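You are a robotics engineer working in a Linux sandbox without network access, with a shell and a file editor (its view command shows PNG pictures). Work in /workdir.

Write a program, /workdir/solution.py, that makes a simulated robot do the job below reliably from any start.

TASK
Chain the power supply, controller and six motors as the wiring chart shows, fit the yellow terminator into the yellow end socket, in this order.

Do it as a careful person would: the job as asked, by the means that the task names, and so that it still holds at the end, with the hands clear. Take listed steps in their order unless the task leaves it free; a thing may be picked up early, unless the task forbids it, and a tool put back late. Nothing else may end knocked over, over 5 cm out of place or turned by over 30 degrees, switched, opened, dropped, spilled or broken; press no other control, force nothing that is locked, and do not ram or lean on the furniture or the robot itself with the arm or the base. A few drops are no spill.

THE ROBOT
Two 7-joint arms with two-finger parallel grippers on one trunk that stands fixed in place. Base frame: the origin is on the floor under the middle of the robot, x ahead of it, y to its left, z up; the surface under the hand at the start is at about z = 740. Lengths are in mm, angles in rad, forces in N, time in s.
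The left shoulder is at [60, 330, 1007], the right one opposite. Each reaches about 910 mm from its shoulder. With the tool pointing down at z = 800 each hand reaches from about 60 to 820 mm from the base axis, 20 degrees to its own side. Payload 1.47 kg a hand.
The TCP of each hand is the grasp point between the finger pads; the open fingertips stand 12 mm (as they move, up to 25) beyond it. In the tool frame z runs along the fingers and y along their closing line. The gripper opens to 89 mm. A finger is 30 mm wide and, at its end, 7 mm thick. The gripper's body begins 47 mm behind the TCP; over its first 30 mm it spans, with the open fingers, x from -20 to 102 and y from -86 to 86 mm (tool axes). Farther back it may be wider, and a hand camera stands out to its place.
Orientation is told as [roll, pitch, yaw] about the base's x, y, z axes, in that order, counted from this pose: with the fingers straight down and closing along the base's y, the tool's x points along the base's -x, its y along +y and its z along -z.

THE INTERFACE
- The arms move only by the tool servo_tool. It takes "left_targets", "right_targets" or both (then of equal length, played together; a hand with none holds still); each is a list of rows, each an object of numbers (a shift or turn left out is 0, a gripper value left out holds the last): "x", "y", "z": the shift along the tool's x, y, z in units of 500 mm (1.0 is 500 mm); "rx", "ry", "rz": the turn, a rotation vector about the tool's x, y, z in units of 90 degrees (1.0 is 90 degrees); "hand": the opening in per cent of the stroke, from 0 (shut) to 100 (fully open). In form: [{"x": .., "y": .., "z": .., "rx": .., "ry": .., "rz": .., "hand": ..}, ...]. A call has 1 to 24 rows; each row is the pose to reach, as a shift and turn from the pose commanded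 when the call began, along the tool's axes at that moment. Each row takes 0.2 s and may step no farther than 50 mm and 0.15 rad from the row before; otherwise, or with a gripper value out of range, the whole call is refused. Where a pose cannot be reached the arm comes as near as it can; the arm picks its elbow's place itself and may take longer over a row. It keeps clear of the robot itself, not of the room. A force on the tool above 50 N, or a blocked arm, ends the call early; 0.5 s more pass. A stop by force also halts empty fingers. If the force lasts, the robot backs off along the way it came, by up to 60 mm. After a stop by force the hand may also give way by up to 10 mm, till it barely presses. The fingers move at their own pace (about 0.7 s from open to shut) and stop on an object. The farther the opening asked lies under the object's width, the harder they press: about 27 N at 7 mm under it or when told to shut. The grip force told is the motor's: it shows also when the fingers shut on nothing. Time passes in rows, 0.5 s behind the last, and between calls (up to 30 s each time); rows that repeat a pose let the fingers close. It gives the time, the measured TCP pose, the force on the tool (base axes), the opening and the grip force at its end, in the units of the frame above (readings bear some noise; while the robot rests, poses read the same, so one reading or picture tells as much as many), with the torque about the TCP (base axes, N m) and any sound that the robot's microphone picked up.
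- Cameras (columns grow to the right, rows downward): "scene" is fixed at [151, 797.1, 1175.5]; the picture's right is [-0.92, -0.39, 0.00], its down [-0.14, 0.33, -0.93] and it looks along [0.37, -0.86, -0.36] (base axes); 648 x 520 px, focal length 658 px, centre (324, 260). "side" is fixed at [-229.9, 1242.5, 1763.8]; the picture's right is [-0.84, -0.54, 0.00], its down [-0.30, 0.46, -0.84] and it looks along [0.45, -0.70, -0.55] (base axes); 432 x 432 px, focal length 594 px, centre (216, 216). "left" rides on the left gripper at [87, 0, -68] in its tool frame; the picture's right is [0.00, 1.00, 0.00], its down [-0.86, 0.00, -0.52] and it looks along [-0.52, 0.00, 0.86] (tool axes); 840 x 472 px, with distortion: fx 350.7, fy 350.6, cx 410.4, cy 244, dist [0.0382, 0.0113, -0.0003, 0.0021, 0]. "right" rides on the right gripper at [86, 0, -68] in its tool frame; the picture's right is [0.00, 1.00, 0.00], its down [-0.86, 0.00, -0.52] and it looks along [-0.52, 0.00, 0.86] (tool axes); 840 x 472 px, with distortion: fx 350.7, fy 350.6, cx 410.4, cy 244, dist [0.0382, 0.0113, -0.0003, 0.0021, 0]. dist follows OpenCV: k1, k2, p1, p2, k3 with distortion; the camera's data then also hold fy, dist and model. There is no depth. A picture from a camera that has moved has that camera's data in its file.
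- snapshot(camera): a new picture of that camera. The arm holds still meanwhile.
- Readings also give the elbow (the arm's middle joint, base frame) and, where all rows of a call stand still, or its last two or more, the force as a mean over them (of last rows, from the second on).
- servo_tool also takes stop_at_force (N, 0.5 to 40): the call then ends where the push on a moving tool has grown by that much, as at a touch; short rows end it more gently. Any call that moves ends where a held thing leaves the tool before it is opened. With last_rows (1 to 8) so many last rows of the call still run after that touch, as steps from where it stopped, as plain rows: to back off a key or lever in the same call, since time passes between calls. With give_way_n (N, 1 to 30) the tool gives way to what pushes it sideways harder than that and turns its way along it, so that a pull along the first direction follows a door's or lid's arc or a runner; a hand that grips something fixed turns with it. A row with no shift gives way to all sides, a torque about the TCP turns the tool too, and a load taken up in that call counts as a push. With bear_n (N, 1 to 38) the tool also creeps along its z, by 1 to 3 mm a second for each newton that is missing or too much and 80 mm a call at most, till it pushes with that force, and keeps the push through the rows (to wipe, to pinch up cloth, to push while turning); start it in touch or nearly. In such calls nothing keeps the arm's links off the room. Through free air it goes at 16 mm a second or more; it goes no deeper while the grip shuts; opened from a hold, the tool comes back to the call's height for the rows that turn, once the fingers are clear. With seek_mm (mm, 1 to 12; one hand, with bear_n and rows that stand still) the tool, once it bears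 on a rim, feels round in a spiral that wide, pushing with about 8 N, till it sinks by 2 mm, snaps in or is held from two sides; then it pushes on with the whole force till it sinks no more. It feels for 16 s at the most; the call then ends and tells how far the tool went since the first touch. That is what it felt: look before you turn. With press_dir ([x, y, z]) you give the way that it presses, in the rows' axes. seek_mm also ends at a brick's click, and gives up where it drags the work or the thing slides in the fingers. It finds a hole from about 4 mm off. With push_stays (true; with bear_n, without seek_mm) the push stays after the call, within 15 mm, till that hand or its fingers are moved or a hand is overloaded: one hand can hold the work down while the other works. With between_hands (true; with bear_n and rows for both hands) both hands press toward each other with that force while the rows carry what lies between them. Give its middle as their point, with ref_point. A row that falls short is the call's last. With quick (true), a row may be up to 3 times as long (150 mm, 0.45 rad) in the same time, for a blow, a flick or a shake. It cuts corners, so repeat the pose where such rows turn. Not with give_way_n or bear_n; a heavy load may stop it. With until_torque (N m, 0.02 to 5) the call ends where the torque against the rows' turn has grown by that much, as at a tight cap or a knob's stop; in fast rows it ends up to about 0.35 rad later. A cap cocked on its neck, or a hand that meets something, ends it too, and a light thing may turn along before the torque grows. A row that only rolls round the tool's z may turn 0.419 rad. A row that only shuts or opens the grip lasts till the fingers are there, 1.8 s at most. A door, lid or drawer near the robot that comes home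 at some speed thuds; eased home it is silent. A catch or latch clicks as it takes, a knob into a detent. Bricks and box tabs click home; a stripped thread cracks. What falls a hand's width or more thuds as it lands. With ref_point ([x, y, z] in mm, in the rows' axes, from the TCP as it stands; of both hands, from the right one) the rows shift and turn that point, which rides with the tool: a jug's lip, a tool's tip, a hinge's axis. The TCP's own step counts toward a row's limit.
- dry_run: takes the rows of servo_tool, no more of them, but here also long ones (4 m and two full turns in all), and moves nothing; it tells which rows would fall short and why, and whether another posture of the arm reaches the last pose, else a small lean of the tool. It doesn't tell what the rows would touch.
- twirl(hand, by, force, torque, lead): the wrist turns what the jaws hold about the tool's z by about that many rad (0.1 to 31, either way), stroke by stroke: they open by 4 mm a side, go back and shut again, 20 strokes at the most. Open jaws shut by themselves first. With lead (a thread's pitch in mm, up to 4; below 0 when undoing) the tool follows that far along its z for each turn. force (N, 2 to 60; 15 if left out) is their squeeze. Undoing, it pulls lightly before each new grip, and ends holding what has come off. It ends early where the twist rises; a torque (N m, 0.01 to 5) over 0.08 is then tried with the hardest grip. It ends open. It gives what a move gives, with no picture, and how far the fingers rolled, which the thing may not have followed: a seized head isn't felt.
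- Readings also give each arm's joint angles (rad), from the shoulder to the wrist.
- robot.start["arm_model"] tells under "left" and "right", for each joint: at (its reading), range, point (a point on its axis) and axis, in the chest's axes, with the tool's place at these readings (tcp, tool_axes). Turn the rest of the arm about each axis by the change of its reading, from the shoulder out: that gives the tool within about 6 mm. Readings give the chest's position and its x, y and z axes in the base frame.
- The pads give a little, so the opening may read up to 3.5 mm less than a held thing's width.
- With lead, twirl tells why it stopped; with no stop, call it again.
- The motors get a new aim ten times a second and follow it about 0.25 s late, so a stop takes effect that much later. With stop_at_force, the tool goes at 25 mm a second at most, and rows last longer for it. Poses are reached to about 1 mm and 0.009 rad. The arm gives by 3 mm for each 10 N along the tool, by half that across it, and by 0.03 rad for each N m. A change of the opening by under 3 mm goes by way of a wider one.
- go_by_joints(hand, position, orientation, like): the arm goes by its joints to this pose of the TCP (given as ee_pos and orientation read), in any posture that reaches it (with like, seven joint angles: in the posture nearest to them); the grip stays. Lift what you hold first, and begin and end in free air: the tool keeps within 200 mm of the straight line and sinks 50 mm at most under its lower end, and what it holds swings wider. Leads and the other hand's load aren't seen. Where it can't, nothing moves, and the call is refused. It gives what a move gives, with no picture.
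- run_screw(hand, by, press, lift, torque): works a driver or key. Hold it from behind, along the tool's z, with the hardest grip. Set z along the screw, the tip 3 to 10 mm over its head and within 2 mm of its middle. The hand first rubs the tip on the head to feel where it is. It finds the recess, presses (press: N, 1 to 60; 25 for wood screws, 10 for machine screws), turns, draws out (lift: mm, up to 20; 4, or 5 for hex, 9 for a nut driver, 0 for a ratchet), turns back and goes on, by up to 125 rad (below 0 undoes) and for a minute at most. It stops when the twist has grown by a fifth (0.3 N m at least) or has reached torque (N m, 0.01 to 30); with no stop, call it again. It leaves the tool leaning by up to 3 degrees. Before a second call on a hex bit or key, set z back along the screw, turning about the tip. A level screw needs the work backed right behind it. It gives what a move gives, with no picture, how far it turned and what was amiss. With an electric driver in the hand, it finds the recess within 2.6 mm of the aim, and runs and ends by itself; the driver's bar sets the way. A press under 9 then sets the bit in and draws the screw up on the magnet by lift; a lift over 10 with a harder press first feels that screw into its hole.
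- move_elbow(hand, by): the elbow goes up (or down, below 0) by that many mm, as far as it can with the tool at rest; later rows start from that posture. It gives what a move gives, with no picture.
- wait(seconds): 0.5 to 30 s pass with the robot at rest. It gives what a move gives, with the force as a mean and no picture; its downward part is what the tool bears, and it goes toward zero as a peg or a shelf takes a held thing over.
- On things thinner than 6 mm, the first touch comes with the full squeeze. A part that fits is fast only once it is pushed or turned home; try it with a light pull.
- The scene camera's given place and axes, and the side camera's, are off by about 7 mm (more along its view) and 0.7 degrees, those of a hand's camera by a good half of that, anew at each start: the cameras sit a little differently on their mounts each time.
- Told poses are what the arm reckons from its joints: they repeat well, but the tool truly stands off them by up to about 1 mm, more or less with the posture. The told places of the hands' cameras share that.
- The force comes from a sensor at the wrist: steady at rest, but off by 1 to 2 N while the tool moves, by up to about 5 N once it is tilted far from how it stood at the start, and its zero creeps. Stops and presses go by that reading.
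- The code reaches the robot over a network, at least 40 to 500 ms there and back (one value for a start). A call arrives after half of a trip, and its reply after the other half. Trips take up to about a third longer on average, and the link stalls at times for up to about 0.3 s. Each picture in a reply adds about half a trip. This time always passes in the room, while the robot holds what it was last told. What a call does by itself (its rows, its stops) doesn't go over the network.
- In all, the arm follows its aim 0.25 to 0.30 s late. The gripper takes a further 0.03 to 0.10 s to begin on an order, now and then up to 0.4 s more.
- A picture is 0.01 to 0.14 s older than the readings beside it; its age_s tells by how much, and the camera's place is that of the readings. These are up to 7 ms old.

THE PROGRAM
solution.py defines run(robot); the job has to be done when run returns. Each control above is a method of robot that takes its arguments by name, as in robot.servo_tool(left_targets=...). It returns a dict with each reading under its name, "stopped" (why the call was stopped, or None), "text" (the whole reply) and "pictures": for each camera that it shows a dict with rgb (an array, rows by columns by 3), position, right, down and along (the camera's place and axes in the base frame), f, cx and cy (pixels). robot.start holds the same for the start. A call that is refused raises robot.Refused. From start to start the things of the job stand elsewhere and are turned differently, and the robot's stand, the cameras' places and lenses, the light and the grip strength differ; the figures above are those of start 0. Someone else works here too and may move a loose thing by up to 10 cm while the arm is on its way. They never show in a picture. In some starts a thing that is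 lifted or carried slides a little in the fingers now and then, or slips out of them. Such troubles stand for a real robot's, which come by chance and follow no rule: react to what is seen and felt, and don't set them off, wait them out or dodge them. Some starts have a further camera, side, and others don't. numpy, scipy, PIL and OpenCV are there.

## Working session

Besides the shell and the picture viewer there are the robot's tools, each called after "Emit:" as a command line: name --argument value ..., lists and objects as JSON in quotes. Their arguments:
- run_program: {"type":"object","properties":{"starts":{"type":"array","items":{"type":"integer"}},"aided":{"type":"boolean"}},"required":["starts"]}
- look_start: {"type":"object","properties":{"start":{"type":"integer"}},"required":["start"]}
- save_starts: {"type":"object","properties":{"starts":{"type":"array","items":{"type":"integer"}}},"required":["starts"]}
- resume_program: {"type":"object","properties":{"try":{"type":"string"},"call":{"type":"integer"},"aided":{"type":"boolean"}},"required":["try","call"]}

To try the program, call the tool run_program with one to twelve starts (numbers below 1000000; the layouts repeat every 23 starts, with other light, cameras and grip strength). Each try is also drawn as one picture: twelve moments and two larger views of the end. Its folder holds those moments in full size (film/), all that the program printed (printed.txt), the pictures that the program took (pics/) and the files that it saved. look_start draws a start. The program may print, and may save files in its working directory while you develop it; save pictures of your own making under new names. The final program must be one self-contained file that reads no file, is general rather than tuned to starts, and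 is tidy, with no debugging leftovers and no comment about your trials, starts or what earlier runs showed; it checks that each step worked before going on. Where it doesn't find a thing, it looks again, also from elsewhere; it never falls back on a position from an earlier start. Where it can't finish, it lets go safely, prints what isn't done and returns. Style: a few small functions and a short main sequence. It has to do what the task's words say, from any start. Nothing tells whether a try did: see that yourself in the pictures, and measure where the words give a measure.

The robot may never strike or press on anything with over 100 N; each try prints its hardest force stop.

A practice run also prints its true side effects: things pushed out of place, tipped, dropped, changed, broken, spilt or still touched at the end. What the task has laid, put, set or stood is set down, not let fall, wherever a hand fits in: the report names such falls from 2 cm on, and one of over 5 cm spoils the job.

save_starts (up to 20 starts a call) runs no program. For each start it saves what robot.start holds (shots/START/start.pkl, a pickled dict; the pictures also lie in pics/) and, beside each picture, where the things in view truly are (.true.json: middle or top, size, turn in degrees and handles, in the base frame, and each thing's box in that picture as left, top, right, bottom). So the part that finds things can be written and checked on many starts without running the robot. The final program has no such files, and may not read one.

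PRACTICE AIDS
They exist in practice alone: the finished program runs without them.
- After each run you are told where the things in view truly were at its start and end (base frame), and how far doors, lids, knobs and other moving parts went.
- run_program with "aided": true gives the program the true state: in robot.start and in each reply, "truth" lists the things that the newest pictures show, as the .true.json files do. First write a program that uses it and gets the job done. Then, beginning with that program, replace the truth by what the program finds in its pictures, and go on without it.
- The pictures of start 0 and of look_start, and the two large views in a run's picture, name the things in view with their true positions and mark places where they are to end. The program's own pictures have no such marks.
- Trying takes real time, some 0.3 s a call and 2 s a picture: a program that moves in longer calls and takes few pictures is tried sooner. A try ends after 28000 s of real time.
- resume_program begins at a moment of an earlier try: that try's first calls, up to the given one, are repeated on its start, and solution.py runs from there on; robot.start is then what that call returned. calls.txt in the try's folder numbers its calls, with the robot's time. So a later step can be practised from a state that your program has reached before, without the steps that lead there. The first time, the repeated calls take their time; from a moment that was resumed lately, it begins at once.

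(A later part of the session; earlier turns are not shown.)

```bash
cd /workdir; cat src/d_job.py
```

```text
# ---------------------------------------------------------------- places and grips

def aside(hand):
    return pose((400, 400 * SIDE[hand], 1080), facing(0))


def site(rig):
    """The board point over the free table in front of the board where plugs change hands."""
    return np.array([-180, carry(np.linalg.inv(rig.board), (rig.board[0, 3] - 180, 25, 0))[1], 85])


def good_hold(hand):
    """A plug's pose in the tool: the right hand takes it across its width, the left across its thickness."""
    tilt = turn(Y, LEAN)
    return pose((PAD_HALF, 0, PAD_END) + tilt @ (-10, 0, 3.5), tilt @ turn(Z, 90 if hand == LEFT else 0))


def holds_well(rig, hand):
    if hand not in rig.holds:
        return False
    off = np.linalg.inv(good_hold(hand)) @ rig.holds[hand]
    return 7 < np.degrees(np.arctan2(*rig.holds[hand][::2, 2])) < 45 and angle_of(off) < 29 and -3.5 < off[2, 3] < 7


def upright(rig, hand, x, y, z):
    """A plug pointing down at that board point, turned as the sockets are and as that hand holds it."""
    return rig.on_board(x, y, z, HEADING[hand], LEAN) @ pose((0, 0, 0), good_hold(hand)[:3, :3])


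def bringing(rig, hand, x, y, z):
    """The tool's pose that has the held plug upright at that board point."""
    return upright(rig, hand, x, y, z) @ np.linalg.inv(rig.holds[hand])


def top_grasp(rig, hand, plug, colour):
    """The tool round a lying plug, with its fingertips clear of cables; near the shoulder it leans outward."""
    middle, heading = middle_of(plug, colour), wrapped(heading_of(plug), heading_of(rig.at(hand)), 180)
    lean = np.clip((290 - np.linalg.norm(middle[:2] - SHOULDER[hand])) / 4, 0, 25)
    sense = 1 if abs(wrapped(heading - outward(hand, middle))) < 90 else -1
    return pose(middle, facing(heading, sense * lean)) @ pose((0, 0, 0.5 - PAD_END - lean / 8))


def awkwardness(rig, hand, view, plug, colour):
    """How much is in the way of the fingers and the hand at a lying plug."""
    middle = middle_of(plug, colour)
    x, y, _ = carry(np.linalg.inv(rig.board), middle)
    if x > 190 or x > 90 and abs(y + 152) < 215:
        return np.inf
    beside = grid(np.arange(-17.0, 18), np.r_[-23:-11, 12:24])[..., ::-1] - LONG[colour] / 2 * Z
    clutter = sum(view.sample(view.tint(other), carry(plug, beside)).mean() for other in LONG)
    to_modules = np.hypot(max(abs(x + 31) - 83, 0), max(abs(y + 152) - 169, 0))
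    to_loops = min((np.hypot(max(abs(x + 45 - sx) - 90, 0), y - sy) for sx, sy in map(SOCKETS.get, rig.plugged)), default=200)
    to_shoulder = np.linalg.norm(middle[:2] - SHOULDER[hand])
    failures = sum(np.linalg.norm(middle - spot) < 25 for spot in rig.picks)
    return (10 * clutter + max(35 - to_modules, 0) / 5 + max(110 - to_loops, 0) / 20 + max(x + 60, 0) / 150
            + max(250 - to_shoulder, to_shoulder - 680, 0) / 40 + 2 * failures)


def holds_crosswise(rig, hand):
    return rig.holds[hand][2, 2] < 0.55


def trailing(rig, hand, out, z, lean=0.0):
    """The tool's pose, that far out from the site, at which the held plug's lead leaves toward the other hand."""
    sense = np.sign(rig.holds[hand][0, 2])
    return rig.on_board(*(site(rig) + (0, out * SIDE[hand], z)), 90 * SIDE[hand] * sense, lean * sense)


def hanging_pose(rig, hand):
    """The tool's pose at which the other plug of the held lead should hang at the site."""
    if holds_crosswise(rig, hand):
        return trailing(rig, hand, 60, 221)
    return bringing(rig, LEFT, *(site(rig) + (0, 45, 125))) if hand == LEFT else trailing(rig, RIGHT, 50, 180)


def around(hand, colour, middle, axes):
    """The tool with those axes round a plug's middle."""
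    return pose(middle, axes) @ pose(-middle_of(good_hold(hand), colour))


def way_in(hand, colour, place):
    """The stops by which a hand comes to watch a plug that hangs at that place."""
    heading = HEADING[hand] + 35 * (hand == RIGHT)
    watch = around(hand, colour, place + turn(Z, heading) @ (68, 0, 55), facing(heading, LEAN))
    return pose(place + (0, 250 * SIDE[hand], 135), facing(HEADING[hand])), watch @ pose(55 * Y), watch


def rolled(tool, middle, by, place):
    """A hand's upright pose once the plug that hangs from it has been turned and brought to that place."""
    return pose(place + turn(Z, by) @ (tool[:3, 3] - middle), facing(heading_of(tool) + by))


def roll_home(rig, holder):
    """By how much a hand has to roll to get back to its hanging pose."""
    return np.diff(wrapped(np.array([heading_of(rig.at(holder)), heading_of(hanging_pose(rig, holder))]), -40 * SIDE[holder]))[0]


def leeway(rig, hand, grasp, holder_poses):
    """The least margin (mm or degrees) that a grasp in the air leaves to the other hand, things and the arms' limits."""
    balls, radii, wrist = carry(grasp, HAND[:, :3]), HAND[:, 3], carry(grasp, WRIST)
    to_holder = min((np.linalg.norm(balls[:, None] - carry(tool, HAND[:, :3]), axis=-1) - radii - radii[:, None]).min()
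                    for tool in holder_poses)
    x, _, z = carry(np.linalg.inv(rig.board), balls).T
    to_things = np.minimum(z + MODULE_TOP - TABLE, np.hypot(np.maximum(-100 - x, 0), np.maximum(z - 95, 0))) - radii
    span = np.linalg.norm(wrist - (*SHOULDER[hand], SHOULDER_HEIGHT))
    holder_span = np.linalg.norm(carry(holder_poses[0], WRIST) - (*SHOULDER[OTHER[hand]], SHOULDER_HEIGHT))
    bend = wrapped(np.degrees(np.arctan2(grasp[1, 2], grasp[0, 2])) - outward(hand, wrist))
    yaw = wrapped(heading_of(grasp) - HEADING[hand])
    return min(to_holder - 15, to_things.min(), span - 255, 700 - max(span, holder_span), wrist[0] - 75,
               2 * (bend - 15), 2 * (yaw + 36), 2 * (55 - yaw), 100 * (-grasp[2, 2] - 0.1))


Plan = namedtuple("Plan", "effort holder_pose place plug grasp")


def plans_to_take(rig, hand, colour, plug, reluctance):
    """The ways to take a hanging plug, as it is or after the other hand has turned and shifted it."""
    holder, middle, home = OTHER[hand], middle_of(plug, colour), roll_home(rig, OTHER[hand])
    tool, spot = rig.at(holder), carry(rig.board, site(rig) + 10 * Z)
    rolls = np.arange(-160, 161, 10) - wrapped(heading_of(tool) + 40 * SIDE[holder])
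    places = [spot + shift for shift in (0, 60 * Z, 70 * SIDE[holder] * Y + 30 * Z, (410 - spot[0]) * X + 50 * Z)]
    changes = [(reluctance + abs(by) / 200 + np.linalg.norm(place - spot) / 120, by, place) for by in rolls for place in places]
    offset = min(np.linalg.norm(middle - place) for place in places)
    for effort, by, place in [(max(offset - 25, 0) / 8, 0, middle)] + changes:
        holder_poses = [rolled(tool, middle, each, place) for each in np.linspace(by, home if abs(home - by) > 60 else by, 7)]
        if place is middle:
            holder_poses[0] = tool
        for flip, pivot in product((0, 180), (0, 11, 22)):
            axes = turn(Z, by) @ plug[:3, :3] @ turn(Z, flip)
            grasp = around(hand, colour, place, axes @ good_hold(hand)[:3, :3].T @ turn(Y, pivot))
            skew = angle_of(facing(HEADING[hand], LEAN).T @ grasp[:3, :3])
            margin = leeway(rig, hand, grasp, holder_poses) if skew < 75 else -1
            if margin > 0:
                yield Plan(effort + skew / 22 + pivot / 15 + max(15 - margin, 0) / 8,
                           holder_poses[0], place, centred(place, axes, colour), grasp)


# ---------------------------------------------------------------- the steps

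def park(rig, hand):
    """Take an empty hand out from between things and off to its side."""
    here = rig.at(hand)
    if np.linalg.norm(here[:3, 3] - aside(hand)[:3, 3]) < 10:
        return
    if here[2, 3] < 950:
        backed = here @ pose(-55 * Z)
        apart = np.linalg.norm(rig.at(OTHER[hand])[:3, 3] - here[:3, 3])
        aslant = shifted(backed, 50 * Z + 60 * SIDE[hand] * Y * (apart < 300))
        risen = pose((backed[0, 3], backed[1, 3] + 130 * SIDE[hand], 1000), facing(heading_of(here)))
        for goal, speed in ((backed, 0.5), (aslant, 1), (risen, 1)):
            with suppress(OutOfReach):
                rig.move({hand: goal}, speed)
    try:
        rig.swing_to(hand, aside(hand))
    except OutOfReach:
        rig.move({hand: aside(hand)})


def survey(rig):
    """Find the board, then learn its exact place and the cameras' mounts from several views."""
    rig.move({hand: shifted(rig.at(hand), (1080 - rig.at(hand)[2, 3]) * Z) for hand in SIDE})
    rig.move({hand: aside(hand) for hand in SIDE})
    for x, y in ((520, 0), (620, 0), (400, 0), (500, 200), (500, -150)):
        rig.move({LEFT: pose((x, y, 1100), facing(0, -15))})
        rig.board = spot_board(rig.look(LEFT))
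        if rig.board is not None:
            break
    else:
        raise Setback("the board was not found")
    views = []
    for hand, stops in ((LEFT, ((-60, -40, 0), (-90, -200, 270), (-90, -150, 200))),
                        (RIGHT, ((-45, -200, 90), (-45, -260, 0), (-45, -110, 270)))):
        for x, y, heading in stops:
            rig.move({hand: rig.on_board(x, y, 125, heading)})
            views.append((hand, rig.look(hand)))
        rig.move({hand: aside(hand)})
    rig.board, rig.mount = calibrate(views, rig.board)


def choose_plug(rig, colour):
    """Look over the table until a handy plug of that colour shows; gives the hand for it and the plug."""
    stops = [(RIGHT, -90, -474), (LEFT, -90, 170), (RIGHT, -170, -152), (RIGHT, 60, -474), (LEFT, 60, 170),
             (RIGHT, -60, -620), (LEFT, -60, 320), (RIGHT, 40, -152)]
    choices = [(np.inf, None, None)]
    for hand, x, y in [(LEFT, *site(rig)[:2])] * bool(rig.picks) + stops[colour == "red":]:
        if hand == LEFT and colour == "yellow":
            continue
        rig.move({hand: rig.on_board(x, y, 290, 0, -15), OTHER[hand]: aside(OTHER[hand])}, opening=STROKE)
        view = rig.look(hand)
        plugs = lying_plugs(view, colour, carry(rig.board, (x + 20, y, 0)), 170)
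        choices += [(awkwardness(rig, hand, view, plug, colour), hand, plug) for plug in plugs]
        if any(choice[0] < 1.5 for choice in choices):
            break
    _, hand, plug = min(choices, key=lambda choice: choice[0])
    if plug is None:
        raise Setback(f"no {colour} plug was found")
    return hand, plug


def look_closely(rig, hand, colour, plug):
    """Measure a lying plug again from just above it."""
    rig.move({hand: top_grasp(rig, hand, plug, colour) @ pose((-20, 0, -65))}, opening=50)
    found = lying_plugs(rig.look(hand), colour, middle_of(plug, colour), 25)
    if not found:
        raise Setback(f"the {colour} plug is no longer where it lay")
    return min(found, key=lambda other: np.linalg.norm(middle_of(other, colour) - middle_of(plug, colour)))


def close_on(rig, hand, plug, least, most):
    """Shut the fingers on a plug and note how it sits between them."""
    hold = np.linalg.inv(rig.at(hand)) @ plug
    width = rig.grip(hand, 0)
    if not least - 1.8 < width < most + 1.8:
        rig.grip(hand, 30)
        raise Setback(f"the {hand} fingers shut to {width} mm, which is not a plug")
    across = np.abs(hold[1, :2]).argmax()
    squared = Rotation.align_vectors([Y * np.sign(hold[1, across])], [hold[:3, across]])[0].as_matrix()
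    rig.holds[hand] = pose(hold[:3, 3] * (1, 0, 1), squared @ hold[:3, :3])


def pick_up(rig, colour):
    """Take the handiest lying plug of that colour from above."""
    hand, plug = choose_plug(rig, colour)
    rig.picks.append(middle_of(plug, colour))
    park(rig, OTHER[hand])
    rig.move({hand: shifted(top_grasp(rig, hand, plug, colour), 200 * Z)})
    plug = look_closely(rig, hand, colour, plug)
    rig.move({hand: shifted(top_grasp(rig, hand, plug, colour), 18 * Z)}, opening=28)
    rig.move({hand: top_grasp(rig, hand, plug, colour)}, stop_at_force=8)
    close_on(rig, hand, plug, THICK, np.hypot(THICK, WIDE))


def hang_lead(rig, hand):
    """Carry a lead by the held plug to where its other plug hangs over the table at the site."""
    goal, here = hanging_pose(rig, hand), rig.at(hand)
    x, y, _ = rig.over_board(hand)
    high = min(goal[2, 3] + 40, TABLE + 305 + 90 * (x > -150 and abs(y + 152) < 180))
    if np.linalg.norm(here[:2, 3] - goal[:2, 3]) > 120:
        drawn_in = np.clip(goal[0, 3] - here[0, 3], -40, 0) * X
        rig.move({hand: shifted(here, (high - here[2, 3]) * Z + drawn_in)}, speed=0.5)
        rig.move({hand: pose((goal[0, 3], here[1, 3], high), goal[:3, :3])})
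    else:
        rig.move({hand: shifted(here, (goal[2, 3] - here[2, 3]) * Z)}, speed=0.5)
    rig.move({hand: goal}, speed=0.7)


def check_hold(rig, hand, colour):
    """See how the plug sits in the fingers now."""
    spread = (0.3, 2, 4, 0.04, 0.01, 0.01) if hand == LEFT else (2, 0.3, 4, 0.01, 0.06, 0.01)
    fit = fit_plug([rig.look(hand)], colour, rig.at(hand) @ rig.holds[hand], spread)
    if fit.match > 0.6:
        rig.holds[hand] = np.linalg.inv(rig.at(hand)) @ fit.plug
    if colour != "yellow" and not holds_well(rig, hand):
        rig.grip(hand, 30)
        raise Setback(f"the plug sat awry in the {hand} hand")


def find_hanging(rig, hand, colour, place):
    """Come near the plug that hangs from the other hand and measure it from three sides."""
    outside, *stops = way_in(hand, colour, place)
    rig.move({hand: outside}, opening=60)
    views = [rig.look(OTHER[hand])]
    for stop in stops:
        rig.move({hand: stop})
        views.insert(0, rig.look(hand))
    return hanging_plug(views, colour, place)


def present_plug(rig, hand, colour):
    """Turn the lead that hangs from the other hand until its plug is handy for this one; gives the plan to take it."""
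    place = carry(rig.board, site(rig) + 10 * Z)
    for reluctance in (0.6, 1.2, 2, 4, 50):
        plug, match, _ = find_hanging(rig, hand, colour, place)
        plans = list(plans_to_take(rig, hand, colour, plug, reluctance)) if match > 0.5 else []
        plan = min(plans, key=lambda plan: plan.effort, default=None)
        if plan and np.allclose(plan.holder_pose, rig.at(OTHER[hand])):
            return plan
        for stop in way_in(hand, colour, place)[1::-1]:
            rig.move({hand: stop})
        if not plan:
            break
        rig.move({OTHER[hand]: plan.holder_pose}, speed=0.7)
        place = plan.place
    raise Setback("no way was seen to take the hanging plug")


def take_hanging(rig, hand, colour):
    """Take the plug that hangs from the other hand so that its tip stands out of the fingers."""
    holder, plan = OTHER[hand], present_plug(rig, hand, colour)
    back = np.cross(Z, plan.grasp[:3, 1])
    rig.move({hand: shifted(plan.grasp, 34 * back / np.linalg.norm(back))}, opening=38)
    rig.move({hand: plan.grasp}, speed=0.5)
    width = THICK if hand == LEFT else WIDE
    close_on(rig, hand, plan.plug, width, width)
    check_hold(rig, hand, colour)
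    if abs(roll_home(rig, holder)) > 60:
        rig.move({holder: rolled(rig.at(holder), plan.place, roll_home(rig, holder), plan.place)}, speed=0.7)


def put_down(rig, hand):
    """Lay this hand's plug on the table while the other hand keeps the lead."""
    (x, y, z), keeper = site(rig), OTHER[hand]
    low = trailing(rig, hand, 108 - 18 * SIDE[hand], TABLE + 37 - MODULE_TOP - z, 22)
    clear, kept = trailing(rig, hand, 170, 180), bringing(rig, keeper, x, y - 18 + 27 * SIDE[keeper], 0)
    rig.move({hand: shifted(low, (130 + z) * Z), keeper: shifted(kept, z * Z)})
    rig.move({hand: shifted(low, 14 * Z), keeper: kept})
    rig.play({hand: [low]}, stop_at_force=5)
    rig.grip(hand, 36)
    rig.move({hand: shifted(low, 40 * Z)})
    rig.move({hand: clear})


def take_both_ends(rig, colour):
    """Pass a lead from hand to hand until each holds one of its plugs ready for a socket."""
    for _ in range(16):
        if holds_well(rig, LEFT) and holds_well(rig, RIGHT):
            return
        if not rig.holds:
            pick_up(rig, colour)
        elif len(rig.holds) == 2:
            put_down(rig, RIGHT if holds_well(rig, LEFT) else LEFT)
        else:
            holder, = rig.holds
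            hang_lead(rig, holder)
            take_hanging(rig, OTHER[holder], colour)
    raise Setback("the plugs could not be got into both hands")


def bring_to_sockets(rig, link):
    """Carry the lead until the right hand's plug is over its socket; the left hand keeps near with the other."""
    (x, y), spot = SOCKETS[link.first], site(rig)
    left, right = rig.over_board(LEFT), rig.over_board(RIGHT)
    stops = [(x, y - 50, 140), (x, y - 15, 35)]
    if abs(left[2] - right[2]) > 60:
        ahead = (75, -35, 15) if left[2] > right[2] else (110, -45, 115)
        rig.move({RIGHT: bringing(rig, RIGHT, *(spot + ahead)), LEFT: bringing(rig, LEFT, *(spot + (0, 10, 15)))})
        stops.insert(0, spot + (100, -30, 105))
    for stop in stops:
        beside = np.array(stop) + (*link.waiting, 20)
        lean = np.interp(np.linalg.norm(carry(rig.board, beside)[:2] - SHOULDER[LEFT]), (680, 760), (5, 28))
        rig.move({RIGHT: bringing(rig, RIGHT, *stop), LEFT: rig.on_board(*beside, HEADING[LEFT], lean)})


def plug_in(rig, hand, colour, socket):
    """Feel the held plug into a socket until it snaps home, then let go."""
    x, y = SOCKETS[socket]
    back = turn(Z, HEADING[hand])[:2, 0]
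    for depth in (0, 4, -4):
        check_hold(rig, hand, colour)
        rig.move({hand: bringing(rig, hand, *((x, y) + depth * back), 13)}, speed=0.5)
        rig.sounds = ""
        rig.play({hand: 4 * [rig.at(hand)]}, bear_n=18, seek_mm=5, press_dir=(-rig.at(hand)[2, :3]).tolist())
        if "snap" in rig.sounds:
            break
        rig.move({hand: shifted(rig.at(hand), 25 * Z)}, speed=0.5)
    else:
        if colour != "yellow":
            rig.grip(hand, 30)
        raise Setback(f"the plug did not snap into {socket}")
    rig.plugged.add(socket)
    rig.grip(hand, rig.opening(hand) + (7 if hand == LEFT else 10))
    park(rig, hand)


def unplug(rig, link):
    """Take a link's first plug out again with the right hand."""
    plug = upright(rig, RIGHT, *SOCKETS[link.first], -1)
    grasp = plug @ np.linalg.inv(good_hold(RIGHT))
    rig.move({RIGHT: grasp @ pose(-170 * Z)}, opening=28)
    rig.move({RIGHT: grasp @ pose(-40 * Z)})
    rig.move({RIGHT: grasp}, stop_at_force=8)
    close_on(rig, RIGHT, plug, WIDE, WIDE)
    rig.plugged.discard(link.first)
    rig.move({RIGHT: shifted(rig.at(RIGHT), 30 * Z)}, speed=0.2)


def connect(rig, link):
    """Join two sockets by a lead."""
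    if link.second in rig.plugged:
        return
    if link.first in rig.plugged and LEFT not in rig.holds:
        unplug(rig, link)
    if link.first not in rig.plugged:
        take_both_ends(rig, link.colour)
        bring_to_sockets(rig, link)
        plug_in(rig, RIGHT, link.colour, link.first)
    x, y = SOCKETS[link.second]
    rig.move({LEFT: bringing(rig, LEFT, x - 20, y, 35)})
    plug_in(rig, LEFT, link.colour, link.second)
    rig.picks.clear()


def take_terminator(rig):
    """Lay the terminator beside the board, then take it from behind with a leaning hand."""
    ready = rig.board @ pose((-50, -400, TABLE - MODULE_TOP + THICK / 2), turn(Z, -90) @ turn(Y, -90))
    if RIGHT not in rig.holds:
        pick_up(rig, "yellow")
    place = ready @ np.linalg.inv(rig.holds[RIGHT])
    rig.move({RIGHT: shifted(rig.at(RIGHT), 40 * Z)}, speed=0.5)
    rig.move({RIGHT: shifted(place, 25 * Z)})
    rig.move({RIGHT: shifted(place, 0.5 * Z)}, speed=0.5)
    rig.grip(RIGHT, 40)
    rig.move({RIGHT: shifted(rig.at(RIGHT), 60 * Z)})
    plug = look_closely(rig, RIGHT, "yellow", ready)
    if plug[:3, 2] @ ready[:3, 2] < 0.9:
        raise Setback("the terminator lies the wrong way round")
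    corner = pose(-np.array((-PAD_HALF, 0, PAD_END)) - turn(Y, 26) @ (4.5, 0, 15.5))
    grasp = pose(plug[:3, 3], facing(heading_of(plug), -64)) @ corner
    rig.move({RIGHT: pose(grasp[:3, 3] + 70 * Z, facing(heading_of(plug)))}, opening=30)
    rig.move({RIGHT: shifted(grasp, 70 * Z)})
    rig.move({RIGHT: shifted(grasp, 25 * Z)}, speed=0.5)
    rig.move({RIGHT: grasp}, stop_at_force=8)
    close_on(rig, RIGHT, plug, WIDE, WIDE)
    rig.move({RIGHT: shifted(rig.at(RIGHT), 40 * Z)}, speed=0.5)


def terminate(rig, socket):
    """Fit the terminator."""
    if socket in rig.plugged:
        return
    if RIGHT not in rig.holds or holds_crosswise(rig, RIGHT):
        take_terminator(rig)
    x, y = SOCKETS[socket]
    rig.move({RIGHT: rig.on_board(x - 50, y - 160, 40, heading_of(rig.at(RIGHT)))})
    rig.move({RIGHT: bringing(rig, RIGHT, x - 20, y - 130, 20)})
    rig.move({RIGHT: bringing(rig, RIGHT, x, y - 15, 25)})
    plug_in(rig, RIGHT, "yellow", socket)


def withdraw(rig):
    """Take the empty hands out of the way."""
    for hand in sorted(SIDE, key=lambda hand: rig.at(hand)[2, 3]):
        if hand not in rig.holds:
            rig.grip(hand, max(rig.opening(hand), 22))
            park(rig, hand)


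def let_go(rig):
    """Lay a lead that is still held on the table before the board, and take the hands away."""
    tethered = len(rig.plugged) % 2
    if len(rig.holds) == 2 or tethered:
        rig.grip(LEFT, 24)
    withdraw(rig)
    for hand in list(rig.holds):
        hang_lead(rig, hand)
        down = shifted(rig.at(hand), (0, 170 * SIDE[hand], TABLE + 25 - rig.at(hand)[2, 3]))
        with suppress(Setback):
            rig.move({hand: down}, stop_at_force=5)
        rig.picks.append(rig.at(hand)[:3, 3] - 20 * Z)
        rig.grip(hand, 26)
        park(rig, hand)


def attempt(rig, step, *arguments):
    """Do a step, going on from wherever a setback leaves things, or afresh if that keeps failing; says whether it was done."""
    failures = 0
    for tried in range(10):
        try:
            if failures == 2:
                failures = 0
                let_go(rig)
            elif tried:
                withdraw(rig)
            step(rig, *arguments)
            return True
        except Setback as setback:
            print(f"Setback in {step.__name__}: {setback}")
            failures += bool(rig.holds) and not isinstance(setback, Slip)
    return False


def run(robot):
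    rig = Rig(robot)
    steps = [(survey,)] + [(connect, link) for link in CHAIN] + [(terminate, "6 OUT")]
    if not all(attempt(rig, *step) for step in steps):
        print("Not done; still empty:", ", ".join(name for name in SOCKETS if name not in rig.plugged))
    attempt(rig, let_go)
```

```bash
cd /workdir; cat src/c_rig.py; cat src/dbg.py; cat src/mk.sh
```

```text
# ---------------------------------------------------------------- moving

class Rig:
    """The robot, with what it holds and what it has learnt of the board."""

    def __init__(self, robot):
        self.robot, self.reading = robot, robot.start
        self.mount = {hand: np.eye(4) for hand in SIDE}
        self.board = None
        self.holds = {}
        self.plugged = set()
        self.sounds = ""
        self.picks = []

    def call(self, control, **arguments):
        try:
            self.reading = getattr(self.robot, control)(**arguments)
        except self.robot.Refused as refusal:
            raise OutOfReach(f"{control} was refused: {refusal}")
        self.sounds += " ".join(line for line in self.reading["text"].splitlines() if line.startswith("heard"))
        lost = [hand for hand in self.holds if self.opening(hand) < THICK - 3]
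        for hand in lost:
            del self.holds[hand]
        if lost:
            raise Slip(f"the plug slipped out of the {lost[0]} hand")

    def at(self, hand):
        axes = Rotation.from_euler("xyz", self.reading[hand + "_orientation"]).as_matrix() @ DOWN
        return pose(self.reading[hand + "_ee_pos"], axes)

    def over_board(self, hand):
        """The tool's position in the board frame."""
        return carry(np.linalg.inv(self.board), self.at(hand)[:3, 3])

    def opening(self, hand):
        return self.reading[hand + "_opening"]

    def look(self, hand):
        return View(self.robot.snapshot(camera=hand)["pictures"][hand], self.mount[hand])

    def on_board(self, x, y, z, heading=0.0, lean=0.0):
        return self.board @ pose((x, y, z), facing(heading, lean))

    def path(self, hand, goal):
        """The straight way to a pose as a function of 0..1; the wrist rolls the way that its joint allows."""
        start, (*_, twist, bend, wrist) = self.at(hand), self.reading[hand + "_joint angles"]
        now = wrapped(heading_of(start), outward(hand, start[:3, 3]) + SIDE[hand] * np.degrees(wrist + twist * np.cos(bend)))
        roll = wrapped(heading_of(goal), -40 * SIDE[hand]) - now
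        rest = Rotation.from_matrix(start[:3, :3].T @ turn(Z, -roll) @ goal[:3, :3]).as_rotvec()
        return lambda part: pose(start[:3, 3] + part * (goal[:3, 3] - start[:3, 3]),
                                 turn(Z, part * roll) @ start[:3, :3] @ Rotation.from_rotvec(part * rest).as_matrix())

    def play(self, poses, opening=None, **options):
        """Run one row for each of the poses {hand: [pose]}."""
        grip = {} if opening is None else {"hand": min(100.0, 100 * opening / STROKE)}
        for hand, way in poses.items():
            steps = [np.linalg.inv(self.at(hand)) @ goal for goal in way]
            rows = [(*step[:3, 3] / 500, *Rotation.from_matrix(step[:3, :3]).as_rotvec(degrees=True) / 90) for step in steps]
            options[hand + "_targets"] = [dict(zip(("x", "y", "z", "rx", "ry", "rz"), map(float, row)), **grip) for row in rows]
        self.call("servo_tool", **options)

    def move(self, goals, speed=1.0, **options):
        """Bring the hands to their goals {hand: pose} together, starting and ending softly."""
        paths = {hand: self.path(hand, goal) for hand, goal in goals.items()}
        tenths = [np.linalg.inv(path(0)) @ path(0.1) for path in paths.values()]
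        rows = 2 + 16 / speed * max(max(np.linalg.norm(step[:3, 3]) / 48, angle_of(step) / 8.2) for step in tenths)
        calls = int(np.ceil(rows / 24))
        eased = 0.5 - 0.5 * np.cos(np.linspace(0, np.pi, int(np.ceil(rows / calls)) + 1)[1:])
        for done in range(calls):
            self.play({hand: [path((done + part) / calls) for part in eased] for hand, path in paths.items()}, **options)
            stopped = self.reading["stopped"]
            misses = [np.linalg.inv(path((done + 1) / calls)) @ self.at(hand) for hand, path in paths.items()]
            for hand in goals:
                self.raise_elbow(hand)
            if stopped:
                raise Setback(f"a move was cut short: {stopped}")
            if any(np.linalg.norm(miss[:3, 3]) > 15 or angle_of(miss) > 8 for miss in misses):
                raise OutOfReach("a move fell short")

    def raise_elbow(self, hand):
        """Swing the elbow back on top when it has drifted sideways."""
        x, y = carry(self.at(hand), WRIST)[:2] - SHOULDER[hand]
        if abs((self.reading[hand + "_elbow"][:2] - SHOULDER[hand]) @ (-y, x)) > 70 * np.hypot(x, y):
            self.call("move_elbow", hand=hand, by=200)

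    def swing_to(self, hand, goal):
        """Go by the joints to a pose in free air, ending in an easy posture."""
        self.call("go_by_joints", hand=hand, position=goal[:3, 3].tolist(), like=EASY_POSTURE,
                  orientation=Rotation.from_matrix(goal[:3, :3] @ DOWN).as_euler("xyz").tolist())

    def grip(self, hand, opening):
        self.holds.pop(hand, None)
        self.play({hand: [self.at(hand)]}, opening)
        return self.opening(hand)




# ======================= development hooks
import pickle, time
np.set_printoptions(precision=1, suppress=True, linewidth=170)
_log = open('log.txt', 'w')
def log(*a):
    print(*a, file=_log, flush=True)
_N = {'pic': 0, 'call': 0}
_states = open('states.bin', 'wb')
def print(*a, _p=print, **k):
    if 'file' not in k: _p('PRINT', *a, file=_log, flush=True)
    _p(*a, **k)
def _look(self, hand):
    r = self.robot.snapshot(camera=hand); _N['call'] += 1
    self.truth = r.get('truth'); _N['rig'] = self
    name = '%03d%s' % (_N['pic'], hand[0]); _N['pic'] += 1
    pickle.dump({'pic': r['pictures'][hand], 'mount': self.mount[hand], 'board': self.board, 'truth': self.truth,
                 'at': {h: self.at(h) for h in OTHER}, 'open': {h: self.opening(h) for h in OTHER}}, open(name + '.pkl', 'wb'))
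    v = View(r['pictures'][hand], self.mount[hand]); v.name = name
    log('   pic', name)
    return v
Rig.look = _look
_call = Rig.call
class Abort(Exception): pass
def _call2(self, control, **a):
    if self.reading['time_s'] > _N.get('limit', 2000): raise Abort('dev time limit')
    _N['call'] += 1
    try: _call(self, control, **a)
    except OutOfReach as e: log('REFUSED', e); _N['call'] -= 1; raise
    finally: _after(self, control, a)
def _after(self, control, a):
    r = self.reading
    hs = [h for h in OTHER if h + '_targets' in a or a.get('hand') == h]
    log('  #%d t%.0f %s' % (_N['call'], r['time_s'], control[:5]), *['%s (%s) w%.1f F%.0f q %s' % (h[0], ','.join('%.0f' % v for v in r[h + '_ee_pos']), r[h + '_opening'], np.linalg.norm(r[h + '_contact_force']), ' '.join('%.1f' % v for v in r[h + '_joint angles'])) for h in hs],
        (r['stopped'] or '')[:70], [l[l.find('(row'):] if 'reach' in l else l for l in r['text'].split('\n') if '(row' in l and 'reach' in l or l.startswith('heard')] or '')
    pickle.dump((_N['call'], self.board, self.mount, dict(self.holds), set(self.plugged), list(self.picks)), _states); _states.flush()
Rig.call = _call2
def true_plug(rig, colour, near):
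    c = [t for t in (rig.truth or []) if t['name'].startswith(colour) and 'lead' not in t['name']]
    if not c: return None
    return min(c, key=lambda t: np.linalg.norm(np.array(t['centre']) - near))
def cmp(rig, tag, colour, plug, match=None):
    m = carry(plug, (0, 0, -LONG[colour] / 2)); t = true_plug(rig, colour, m)
    s = '%s %s at %s yaw %.0f tilt %.0f match %s' % (tag, colour, m, wrapped(np.degrees(np.arctan2(plug[1, 1], plug[0, 1])), 0, 180), np.degrees(np.arccos(-plug[2, 2])), None if match is None else round(match * 100))
    if t is not None and np.linalg.norm(m - t['centre']) < 25: s += ' | err %s yaw %s tilt %s' % (m - t['centre'], t.get('yaw'), t.get('tilt'))
    log(s)

def _wrap(name, after):
    f = globals()[name]
    def g(*a, **k):
        if name in _STEPS: log('>>', name, *[x if isinstance(x, str) else x.first for x in a if isinstance(x, (str, Link))], '#%d' % _N['call'])
        try: out = f(*a, **k)
        except Setback as e:
            if name in ('connect', 'terminate', 'survey', 'withdraw'): log('SETBACK', e)
            raise
        if after: after(out, *a)
        return out
    g.__name__ = name; globals()[name] = g
_STEPS = ('connect', 'terminate', 'survey', 'withdraw', 'pick_up', 'hang_lead', 'take_hanging', 'put_down', 'bring_to_sockets', 'plug_in', 'unplug', 'take_terminator', 'let_go')
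def _held(out, rig, hand, colour):
    off = np.linalg.inv(good_hold(hand)) @ rig.holds[hand]
    cmp(rig, 'held %s off %s rot %s' % (hand, off[:3, 3], Rotation.from_matrix(off[:3, :3]).as_rotvec(degrees=True)), colour, rig.at(hand) @ rig.holds[hand], _N['match'])
def _scene(out, rig, *a):
    r = rig.robot.snapshot(camera='scene'); _N['call'] += 1
    cv2.imwrite('scene%d.jpg' % len(rig.plugged), r['pictures']['scene']['rgb'][..., ::-1])
_wrap('fit_plug', lambda out, *a: _N.update(match=out[1]))
_wrap('hanging_plug', lambda out, views, colour, exp: (cmp(_N['rig'], 'hang off %s' % (middle_of(out[0], colour) - exp), colour, *out[:2]), pickle.dump((exp, out[0]), open('hang%s.pkl' % views[0].name, 'wb'))))
_wrap('look_closely', lambda out, rig, hand, colour, plug: cmp(rig, 'close moved %s' % (out[:3, 3] - plug[:3, 3]), colour, out, _N['match']))
_wrap('awkwardness', lambda out, rig, hand, view, plug, colour: log('   awk %.1f' % out, carry(np.linalg.inv(rig.board), middle_of(plug, colour))))
_wrap('check_hold', _held)
def _skew(hand, R):
    A = turn(Z, HEADING[hand]); R = min(R, R @ turn(Z, 180), key=lambda e: angle_of((facing(HEADING[hand], LEAN) @ good_hold(hand)[:3, :3]).T @ e))
    return Rotation.from_matrix(A.T @ R @ (facing(HEADING[hand], LEAN) @ good_hold(hand)[:3, :3]).T @ A).as_euler('ZXY', degrees=True).round().astype(int)
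_wrap('find_hanging', lambda out, rig, hand, *a: log('SKEW', _skew(hand, out.plug[:3, :3]), 'h%.0f' % wrapped(heading_of(rig.at(OTHER[hand])), 40 * SIDE[hand])))
_wrap('present_plug', lambda out, rig, hand, colour: log('PLAN', out and 'e%.1f m%.0f' % (out.effort, leeway(rig, hand, out.grasp, [out.holder_pose]))))
_wrap('survey', lambda out, rig: log('board', rig.board[:3, 3], '%.2f' % (heading_of(rig.board) - 180), *[rig.mount[h][:3, 3] for h in SIDE]))
_wrap('connect', _scene); _wrap('terminate', _scene)
for _n in _STEPS[3:]: _wrap(_n, None)
_play = Rig.play
def _play2(self, poses, opening=None, **o):
    h = list(poses)[0]; a = self.at(h); t = self.reading['time_s']
    _play(self, poses, opening, **o)
    if 'seek_mm' in o: log('SEEK', h, self.at(h)[:3, 3] - a[:3, 3] + 13 * Z, '%.0fs' % (self.reading['time_s'] - t), self.sounds)
Rig.play = _play2

_run = run
def run(robot):
    try: _run(robot)
    except Abort as e: print('ABORT', e)
#!/bin/bash
cd /workdir/src; cat a_geom.py b_see.py c_rig.py "$@" > ../solution.py; python3 -c "import ast;ast.parse(open('/workdir/solution.py').read())"
```

```bash
cd /workdir; cat src/b_see.py; cat dev/sum.sh; cat src/x_fault.py src/x_test.py
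```

```text
# ---------------------------------------------------------------- seeing

class View:
    """A picture, undistorted and white-balanced on its darkest parts, and its camera's place."""

    def __init__(self, picture, mount):
        self.focal = np.array([picture["f"], picture["fy"]])
        self.centre = np.array([picture["cx"], picture["cy"]])
        lens = np.eye(3)
        lens[:2, :2], lens[:2, 2] = np.diag(self.focal), self.centre
        brightness = picture["rgb"].sum(-1)
        grey = picture["rgb"][brightness <= np.percentile(brightness, 6)].mean(0) + 6
        self.rgb = np.float32(cv2.undistort(picture["rgb"], lens, np.array(picture["dist"], float)) * grey[1] / grey)
        self.told = pose(picture["position"], np.column_stack([picture[k] for k in ("right", "down", "along")]))
        self.pose = self.told @ mount

    def pixels(self, points):
        local = carry(np.linalg.inv(self.pose), points)
        return local[..., :2] / np.maximum(local[..., 2:], 1.0) * self.focal + self.centre

    def rays(self, pixels):
        flat = (np.asarray(pixels, float) - self.centre) / self.focal
        rays = np.concatenate([flat, np.ones_like(flat[..., :1])], -1) @ self.pose[:3, :3].T
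        return rays / np.linalg.norm(rays, axis=-1, keepdims=True)

    def on_level(self, pixels, height):
        rays = self.rays(pixels)
        return self.pose[:3, 3] + rays * (height - self.pose[2, 3]) / rays[..., 2:]

    def sample(self, image, points):
        """The image's values at a grid of points."""
        return cv2.remap(image, self.pixels(points).astype(np.float32), None, cv2.INTER_LINEAR)

    def tint(self, colour, gain=1.0):
        """How surely each pixel has that colour, from 0 to 1."""
        red, green, blue = np.moveaxis(self.rgb + 6, -1, 0)
        high, low, edge = {
            "red": (red, np.maximum(green, blue), 0.18),
            "yellow": (np.minimum(red, green), blue, 0.25),
            "blue": (blue, (red + 2 * green) / 3, 0.13),
        }[colour]
        return np.clip(gain * (high - low) / (high + low) / edge - 0.5, 0, 1)


def grid(xs, ys):
    x, y = np.meshgrid(xs, ys, indexing="ij")
    return np.stack([x, y, 0 * x], -1)


def spot_board(view):
    """The board's rough pose from its two red marks and its yellow one, or None."""
    marks = {}
    for colour in ("red", "yellow"):
        _, _, stats, middles = cv2.connectedComponentsWithStats((view.tint(colour) > 0.5).astype(np.uint8))
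        marks[colour] = view.on_level(middles[1:][stats[1:, cv2.CC_STAT_AREA] > 25], MODULE_TOP)
    best, least = None, 20.0
    for supply in marks["red"]:
        for end in marks["yellow"]:
            across = supply - end
            axes = turn(Z, np.degrees(np.arctan2(-across[0], across[1])))
            board = pose((supply + end - axes @ (*SOCKETS["6 OUT"], 0)) / 2, axes)
            misfit = sum(np.linalg.norm(marks[colour] - carry(board, (*SOCKETS[name], 0)), axis=1).min()
                         for name, colour in MARKED.items())
            if misfit < least:
                best, least = board, misfit
    return best


def spot_sockets(view, board, within):
    """Board points of the plain sockets whose bright rims show, and their pixels."""
    cell, middles = 0.25, np.array([(*at, 0) for name, at in SOCKETS.items() if name not in MARKED], float)
    span = np.arange(-10, 10.1, cell)
    x, y, _ = np.moveaxis(np.abs(grid(span, span)), -1, 0)
    off_rim = np.maximum(x - 6.0, y - 3.5)
    rim, used = np.exp(-(off_rim / 0.8) ** 2).astype(np.float32), ((off_rim > -1.3) & (off_rim < 2.5)).astype(np.float32)
    span = np.arange(-10 - within, 10.1 + within, cell)
    grey = view.rgb.mean(-1)
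    scores = [np.nan_to_num(cv2.matchTemplate(view.sample(grey, carry(board, middle + grid(span, span))), rim,
                                              cv2.TM_CCOEFF_NORMED, mask=used), posinf=0, neginf=0) for middle in middles]
    shifts = grid(*2 * [np.arange(-within, within + 0.1, cell)])
    common = shifts.reshape(-1, 3)[np.sum(np.maximum(scores, 0) ** 3, 0).argmax()]
    near = np.linalg.norm(shifts - common, axis=-1) < 3.5
    found = [(middle, view.pixels(carry(board, middle + shifts[near][score[near].argmax()])))
             for middle, score in zip(middles, scores) if score[near].max() > 0.6]
    return np.reshape([f[0] for f in found], (-1, 3)), np.reshape([f[1] for f in found], (-1, 2))


def calibrate(views, board):
    """Fit the board's pose and both cameras' mounts to the sockets in views [(hand, view)]."""
    def apply(values):
        mounts = {LEFT: nudge(values[:6]), RIGHT: nudge(values[6:12])}
        for hand, view in views:
            view.pose = view.told @ mounts[hand]
        return board @ pose((*values[12:14], 0), turn(Z, values[14])), mounts

    def errors(values):
        fitted, _ = apply(values)
        return np.concatenate([(view.pixels(carry(fitted, points)) - pixels).ravel()
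                               for (_, view), (points, pixels) in zip(views, found)] + [values / spread])

    spread = np.array(2 * [5, 5, 5, 0.01, 0.01, 0.01] + [30, 30, 5])
    values = np.zeros(15)
    for within in (20, 5, 2):
        found = [spot_sockets(view, apply(values)[0], within) for _, view in views]
        values = least_squares(errors, values, x_scale=spread, loss="cauchy").x
    if sum(len(points) for points, _ in found) < 4 * len(views) or np.median(np.abs(errors(values))) > 1.5:
        raise Setback("the sockets could not be made out")
    return apply(values)


def miss(origin, rays, half):
    """How far rays pass outside a box about the origin (below 0: through it)."""
    gaps = []
    for i, j in ((0, 1), (1, 2), (2, 0)):
        a, b = rays[:, i], rays[:, j]
        gaps.append((np.abs(b * origin[i] - a * origin[j]) - np.abs(b) * half[i] - np.abs(a) * half[j])
                    / (np.hypot(a, b) + 1e-9))
    return np.max(gaps, 0)


class Outline:
    """The pixels round a plug in a view, to compare with the outline of a plug's pose.

    A lenient outline allows for glare on the plug and for things of its colour behind it."""

    def __init__(self, view, colour, plug, margin, lenient=False):
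        self.colour, self.eye = colour, view.pose[:3, 3]
        middle = middle_of(plug, colour)
        size = np.linalg.norm(middle - self.eye) / view.focal[0]
        step = max(1, int(margin / 6 / size))
        span = np.arange(-int((22 + margin) * 1.4 / size), (22 + margin) * 1.4 / size, step)
        pixels = np.rint(view.pixels(middle) + grid(span, span)[..., :2].reshape(-1, 2)).astype(int)
        pixels = pixels[((pixels >= 0) & (pixels < view.rgb.shape[1::-1])).all(1)]
        self.rays = view.rays(pixels)
        near = self.gaps(plug) < margin
        self.rays, self.tint = self.rays[near], view.tint(colour, 1 + 0.6 * lenient)[pixels[near, 1], pixels[near, 0]]
        self.weight = size * step * (1 - 0.5 * lenient * self.tint)

    def gaps(self, plug):
        eye, rays, length = carry(np.linalg.inv(plug), self.eye), self.rays @ plug[:3, :3], LONG[self.colour]
        gaps = miss(eye + length / 2 * Z, rays, (THICK / 2, WIDE / 2, length / 2))
        if self.colour != "yellow":
            gaps = np.minimum(gaps, miss(eye + (length + 4) * Z, rays, (3, 3, 5)))
        if eye[2] > 0:
            gaps = np.maximum(gaps, -miss(eye - TONGUE[2] * Z, rays, TONGUE))
        return gaps

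    def errors(self, plug, blur, swell=0.0):
        return self.weight * (0.5 - 0.5 * np.tanh((self.gaps(plug) - swell) / blur) - self.tint)

    def match(self, plug):
        """The lesser of two shares: how much of the outline is filled and how much of its border is empty."""
        gaps = self.gaps(plug)
        inside, border = gaps < -0.5, (gaps > 0.8) & (gaps < 3)
        return min(self.tint[inside].sum() / (inside.sum() + 1), 1 - self.tint[border].sum() / (border.sum() + 1))


Fit = namedtuple("Fit", "plug match misfit")


def fit_plug(views, colour, guess, spread, lenient=False):
    """The pose near `guess` (spread: mm and rad in its own axes) that fits the views; a third may be a little off."""
    def placed(values):
        plug = guess @ middle @ nudge(values[:6] * spread) @ np.linalg.inv(middle)
        return plug, plug, shifted(plug, values[7:] / 2)

    def errors(values):
        return np.concatenate([outline.errors(plug, blur, values[6] / 5)
                               for outline, plug in zip(outlines, placed(values))] + [values])

    middle, values = pose((0, 0, -LONG[colour] / 2)), np.zeros(10)
    for margin, blur in ((7, 1.5), (3, 0.6)):
        outlines = [Outline(view, colour, plug, margin, lenient) for view, plug in zip(views, placed(values))]
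        result = least_squares(errors, values, max_nfev=15)
        values = result.x
    return Fit(placed(values)[0], min(map(Outline.match, outlines, placed(values))), result.cost)


def middle_of(plug, colour):
    return carry(plug, (0, 0, -LONG[colour] / 2))


def centred(middle, axes, colour):
    """The pose of a plug with that middle."""
    return pose(middle, axes) @ pose(LONG[colour] / 2 * Z)


def tongue_shows(view, plug):
    """How much brighter the place of a lying plug's tongue is than the table on either side of it."""
    patch = lambda y: carry(plug, grid(np.arange(3.0, 6.1), y + np.arange(-3.0, 3.1))[..., ::-1] + 2.5 * X)
    left, tongue, right = (view.sample(view.rgb[..., 2], patch(y)).mean() for y in (-11, 0, 11))
    return tongue / max(left, right, 1)


def lying_plugs(view, colour, about, within, level=TABLE):
    """The plugs of that colour that lie on a level near a point."""
    span = np.arange(-within, within + 1.0)
    points = grid(span, span) + (*about[:2], level + THICK / 2)
    depth = cv2.distanceTransform((view.sample(view.tint(colour), points) > 0.5).astype(np.uint8), cv2.DIST_L2, 5)
    depth = cv2.GaussianBlur(depth, (0, 0), 2)
    plugs = []
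    for middle in points[(depth > 4.5) & (depth < 14) & (depth == cv2.dilate(depth, np.ones((15, 15))))]:
        guesses = [centred(middle, turn(Z, angle) @ turn(Y, -90), colour) for angle in range(0, 360, 15)]
        outline = Outline(view, colour, guesses[0], 16)
        guess = min(guesses, key=lambda plug: np.sum(outline.errors(plug, 2.0) ** 2))
        plug, match, _ = fit_plug([view], colour, guess, (0.5, 5, 5, 0.3, 0.03, 0.03))
        if colour == "yellow":
            plug = max(plug, plug @ pose(-LONG[colour] * Z, turn(X, 180)), key=lambda end: tongue_shows(view, end))
        if match > 0.7:
            plugs.append(plug)
    return plugs


def hanging_plug(views, colour, place, within=70):
    """The plug that hangs near that place in all the views, however it is twisted or tilted."""
    span = np.arange(-within, within + 1.0, 2)
    shifts = np.concatenate([grid(span, span) + height * Z for height in span[span > -46]])
    points, depths = place + shifts, []
    for view in views:
        depth = cv2.distanceTransform((view.tint(colour) > 0.5).astype(np.uint8), cv2.DIST_L2, 5)
        size = np.linalg.norm(points - view.pose[:3, 3], axis=-1) / view.focal[0]
        depths.append(np.minimum(view.sample(depth, points) * size, 7))
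    score = np.min(depths, 0) + np.mean(depths, 0) - np.linalg.norm(shifts, axis=-1) / 25
    middle, spread = points.reshape(-1, 3)[score.argmax()], (5, 5, 5, 0.25, 0.25, 0.15)
    guesses = [centred(middle, turn(Z, twist) @ DOWN, colour) for twist in range(0, 180, 30)]
    best = min((fit_plug(views, colour, guess, spread) for guess in guesses), key=lambda fit: fit.misfit)
    if best.match > 0.87 and best.plug[2, 2] < -0.93:
        return best
    outlines = [Outline(view, colour, guesses[0], 14, True) for view in views]
    tilts = [turn(turn(Z, way) @ X, tilt) for tilt in (30, 60) for way in range(0, 360, 30)]
    guesses = [best.plug] + [
        min((centred(middle, tilt @ turn(Z, twist) @ DOWN, colour) for tilt in tilts),
            key=lambda plug: sum(np.sum(outline.errors(plug, 2.0) ** 2) for outline in outlines))
        for twist in range(0, 180, 20)]
    return min((fit_plug(views, colour, guess, spread, True) for guess in guesses),
               key=lambda fit: fit.misfit + 10 * fit.plug[2, 2])


#!/bin/bash
# sum.sh rundir [maxchars]
grep -v '^  #\|pic \|awk \|^close\|withdraw\|^SETB\|^>> survey\|^>> connect\|^board' $1/log.txt | sed -e 's/ | err.*//' -e 's/\(blue\|red\|yellow\) at \[[^]]*\]//' -e 's/^held \(.\)[a-z]* off.*match/held \1 m/' -e 's/^hang off \(\[[^]]*\]\).*match/hang \1 m/' -e 's/  */ /g' -e 's/PRINT Setback in [a-z_]*:/!!/' -e 's/ \(blue\|red\) #/ #/' -e 's/bring_to_sockets/bring/' -e 's/take_hanging/take/' -e 's/^hang \[[^]]*\]/&/' -e 's/\([0-9]\)\.[0-9]*\([] ]\)/\1\2/g' -e 's/the plug slipped out of the/slip/' -e 's/ [0-9]*s heard://'| cut -c1-130 | tr '\n' ';' | sed -e 's/;>> /; /g' | cut -c1-${2:-2500}; echo

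FAULTS = []   # [step, occurrence, move index, hand]
_cur = {}
def _count(name):
    f = globals()[name]
    def g(*a, **k):
        _cur[name] = _cur.get(name, 0) + 1; _cur['now'] = (name, _cur[name]); _cur['moves'] = 0
        return f(*a, **k)
    g.__name__ = name; globals()[name] = g
for _n in ('hang_lead', 'bring_to_sockets', 'plug_in', 'put_down', 'take_hanging', 'take_terminator', 'park'): _count(_n)
_move = Rig.move
def _move2(self, *a, **k):
    now = _cur.get('now'); _move(self, *a, **k); _cur['moves'] = _cur.get('moves', 0) + 1
    for f in list(FAULTS):
        if tuple(f[:2]) == now and f[2] == _cur['moves']:
            FAULTS.remove(f); hand = f[3] if f[3] in self.holds else list(self.holds)[0]
            log('FAULT', f, hand)
            self.robot.servo_tool(**{hand + '_targets': [{'hand': 34}] * 4}); _N['call'] += 1
            self.call('servo_tool', **{hand + '_targets': [{'hand': 5}] * 3})
Rig.move = _move2

def _run(robot):
    rig = Rig(robot); _N['limit'] = 560
    attempt(rig, survey)
    key = round((rig.board[0, 3] - 437) / 50), round((rig.board[1, 3] - 32) / 50)
    B, P, H = 'bring_to_sockets', 'plug_in', 'hang_lead'
    links, faults = {
        (5, 1): ([6], [[P, 2, 1, LEFT]]),
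        (0, 0): ([0], [[B, 1, 3, RIGHT]]),
        (0, 3): ([0], [[B, 1, 3, LEFT], [P, 1, 1, RIGHT]]),
        (1, 4): ([3], [[B, 1, 4, RIGHT], [B, 2, 2, LEFT]]),
        (4, 2): ([1], [[B, 1, 3, LEFT], [P, 1, 1, RIGHT]]),
        (1, 2): ([1], [[B, 1, 4, RIGHT], [H, 3, 3, LEFT]]),
        (1, 1): ([5], [[B, 1, 2, RIGHT], [P, 2, 1, LEFT]]),
    }.get(key, ([2], [[H, 1, 2, LEFT], [B, 1, 2, RIGHT]]))
    FAULTS.extend(faults); log('KEY', key)
    if all(attempt(rig, connect, CHAIN[i]) for i in links) and key in ((0, 0), (5, 1)):
        attempt(rig, terminate, "6 OUT")
    attempt(rig, let_go)
```

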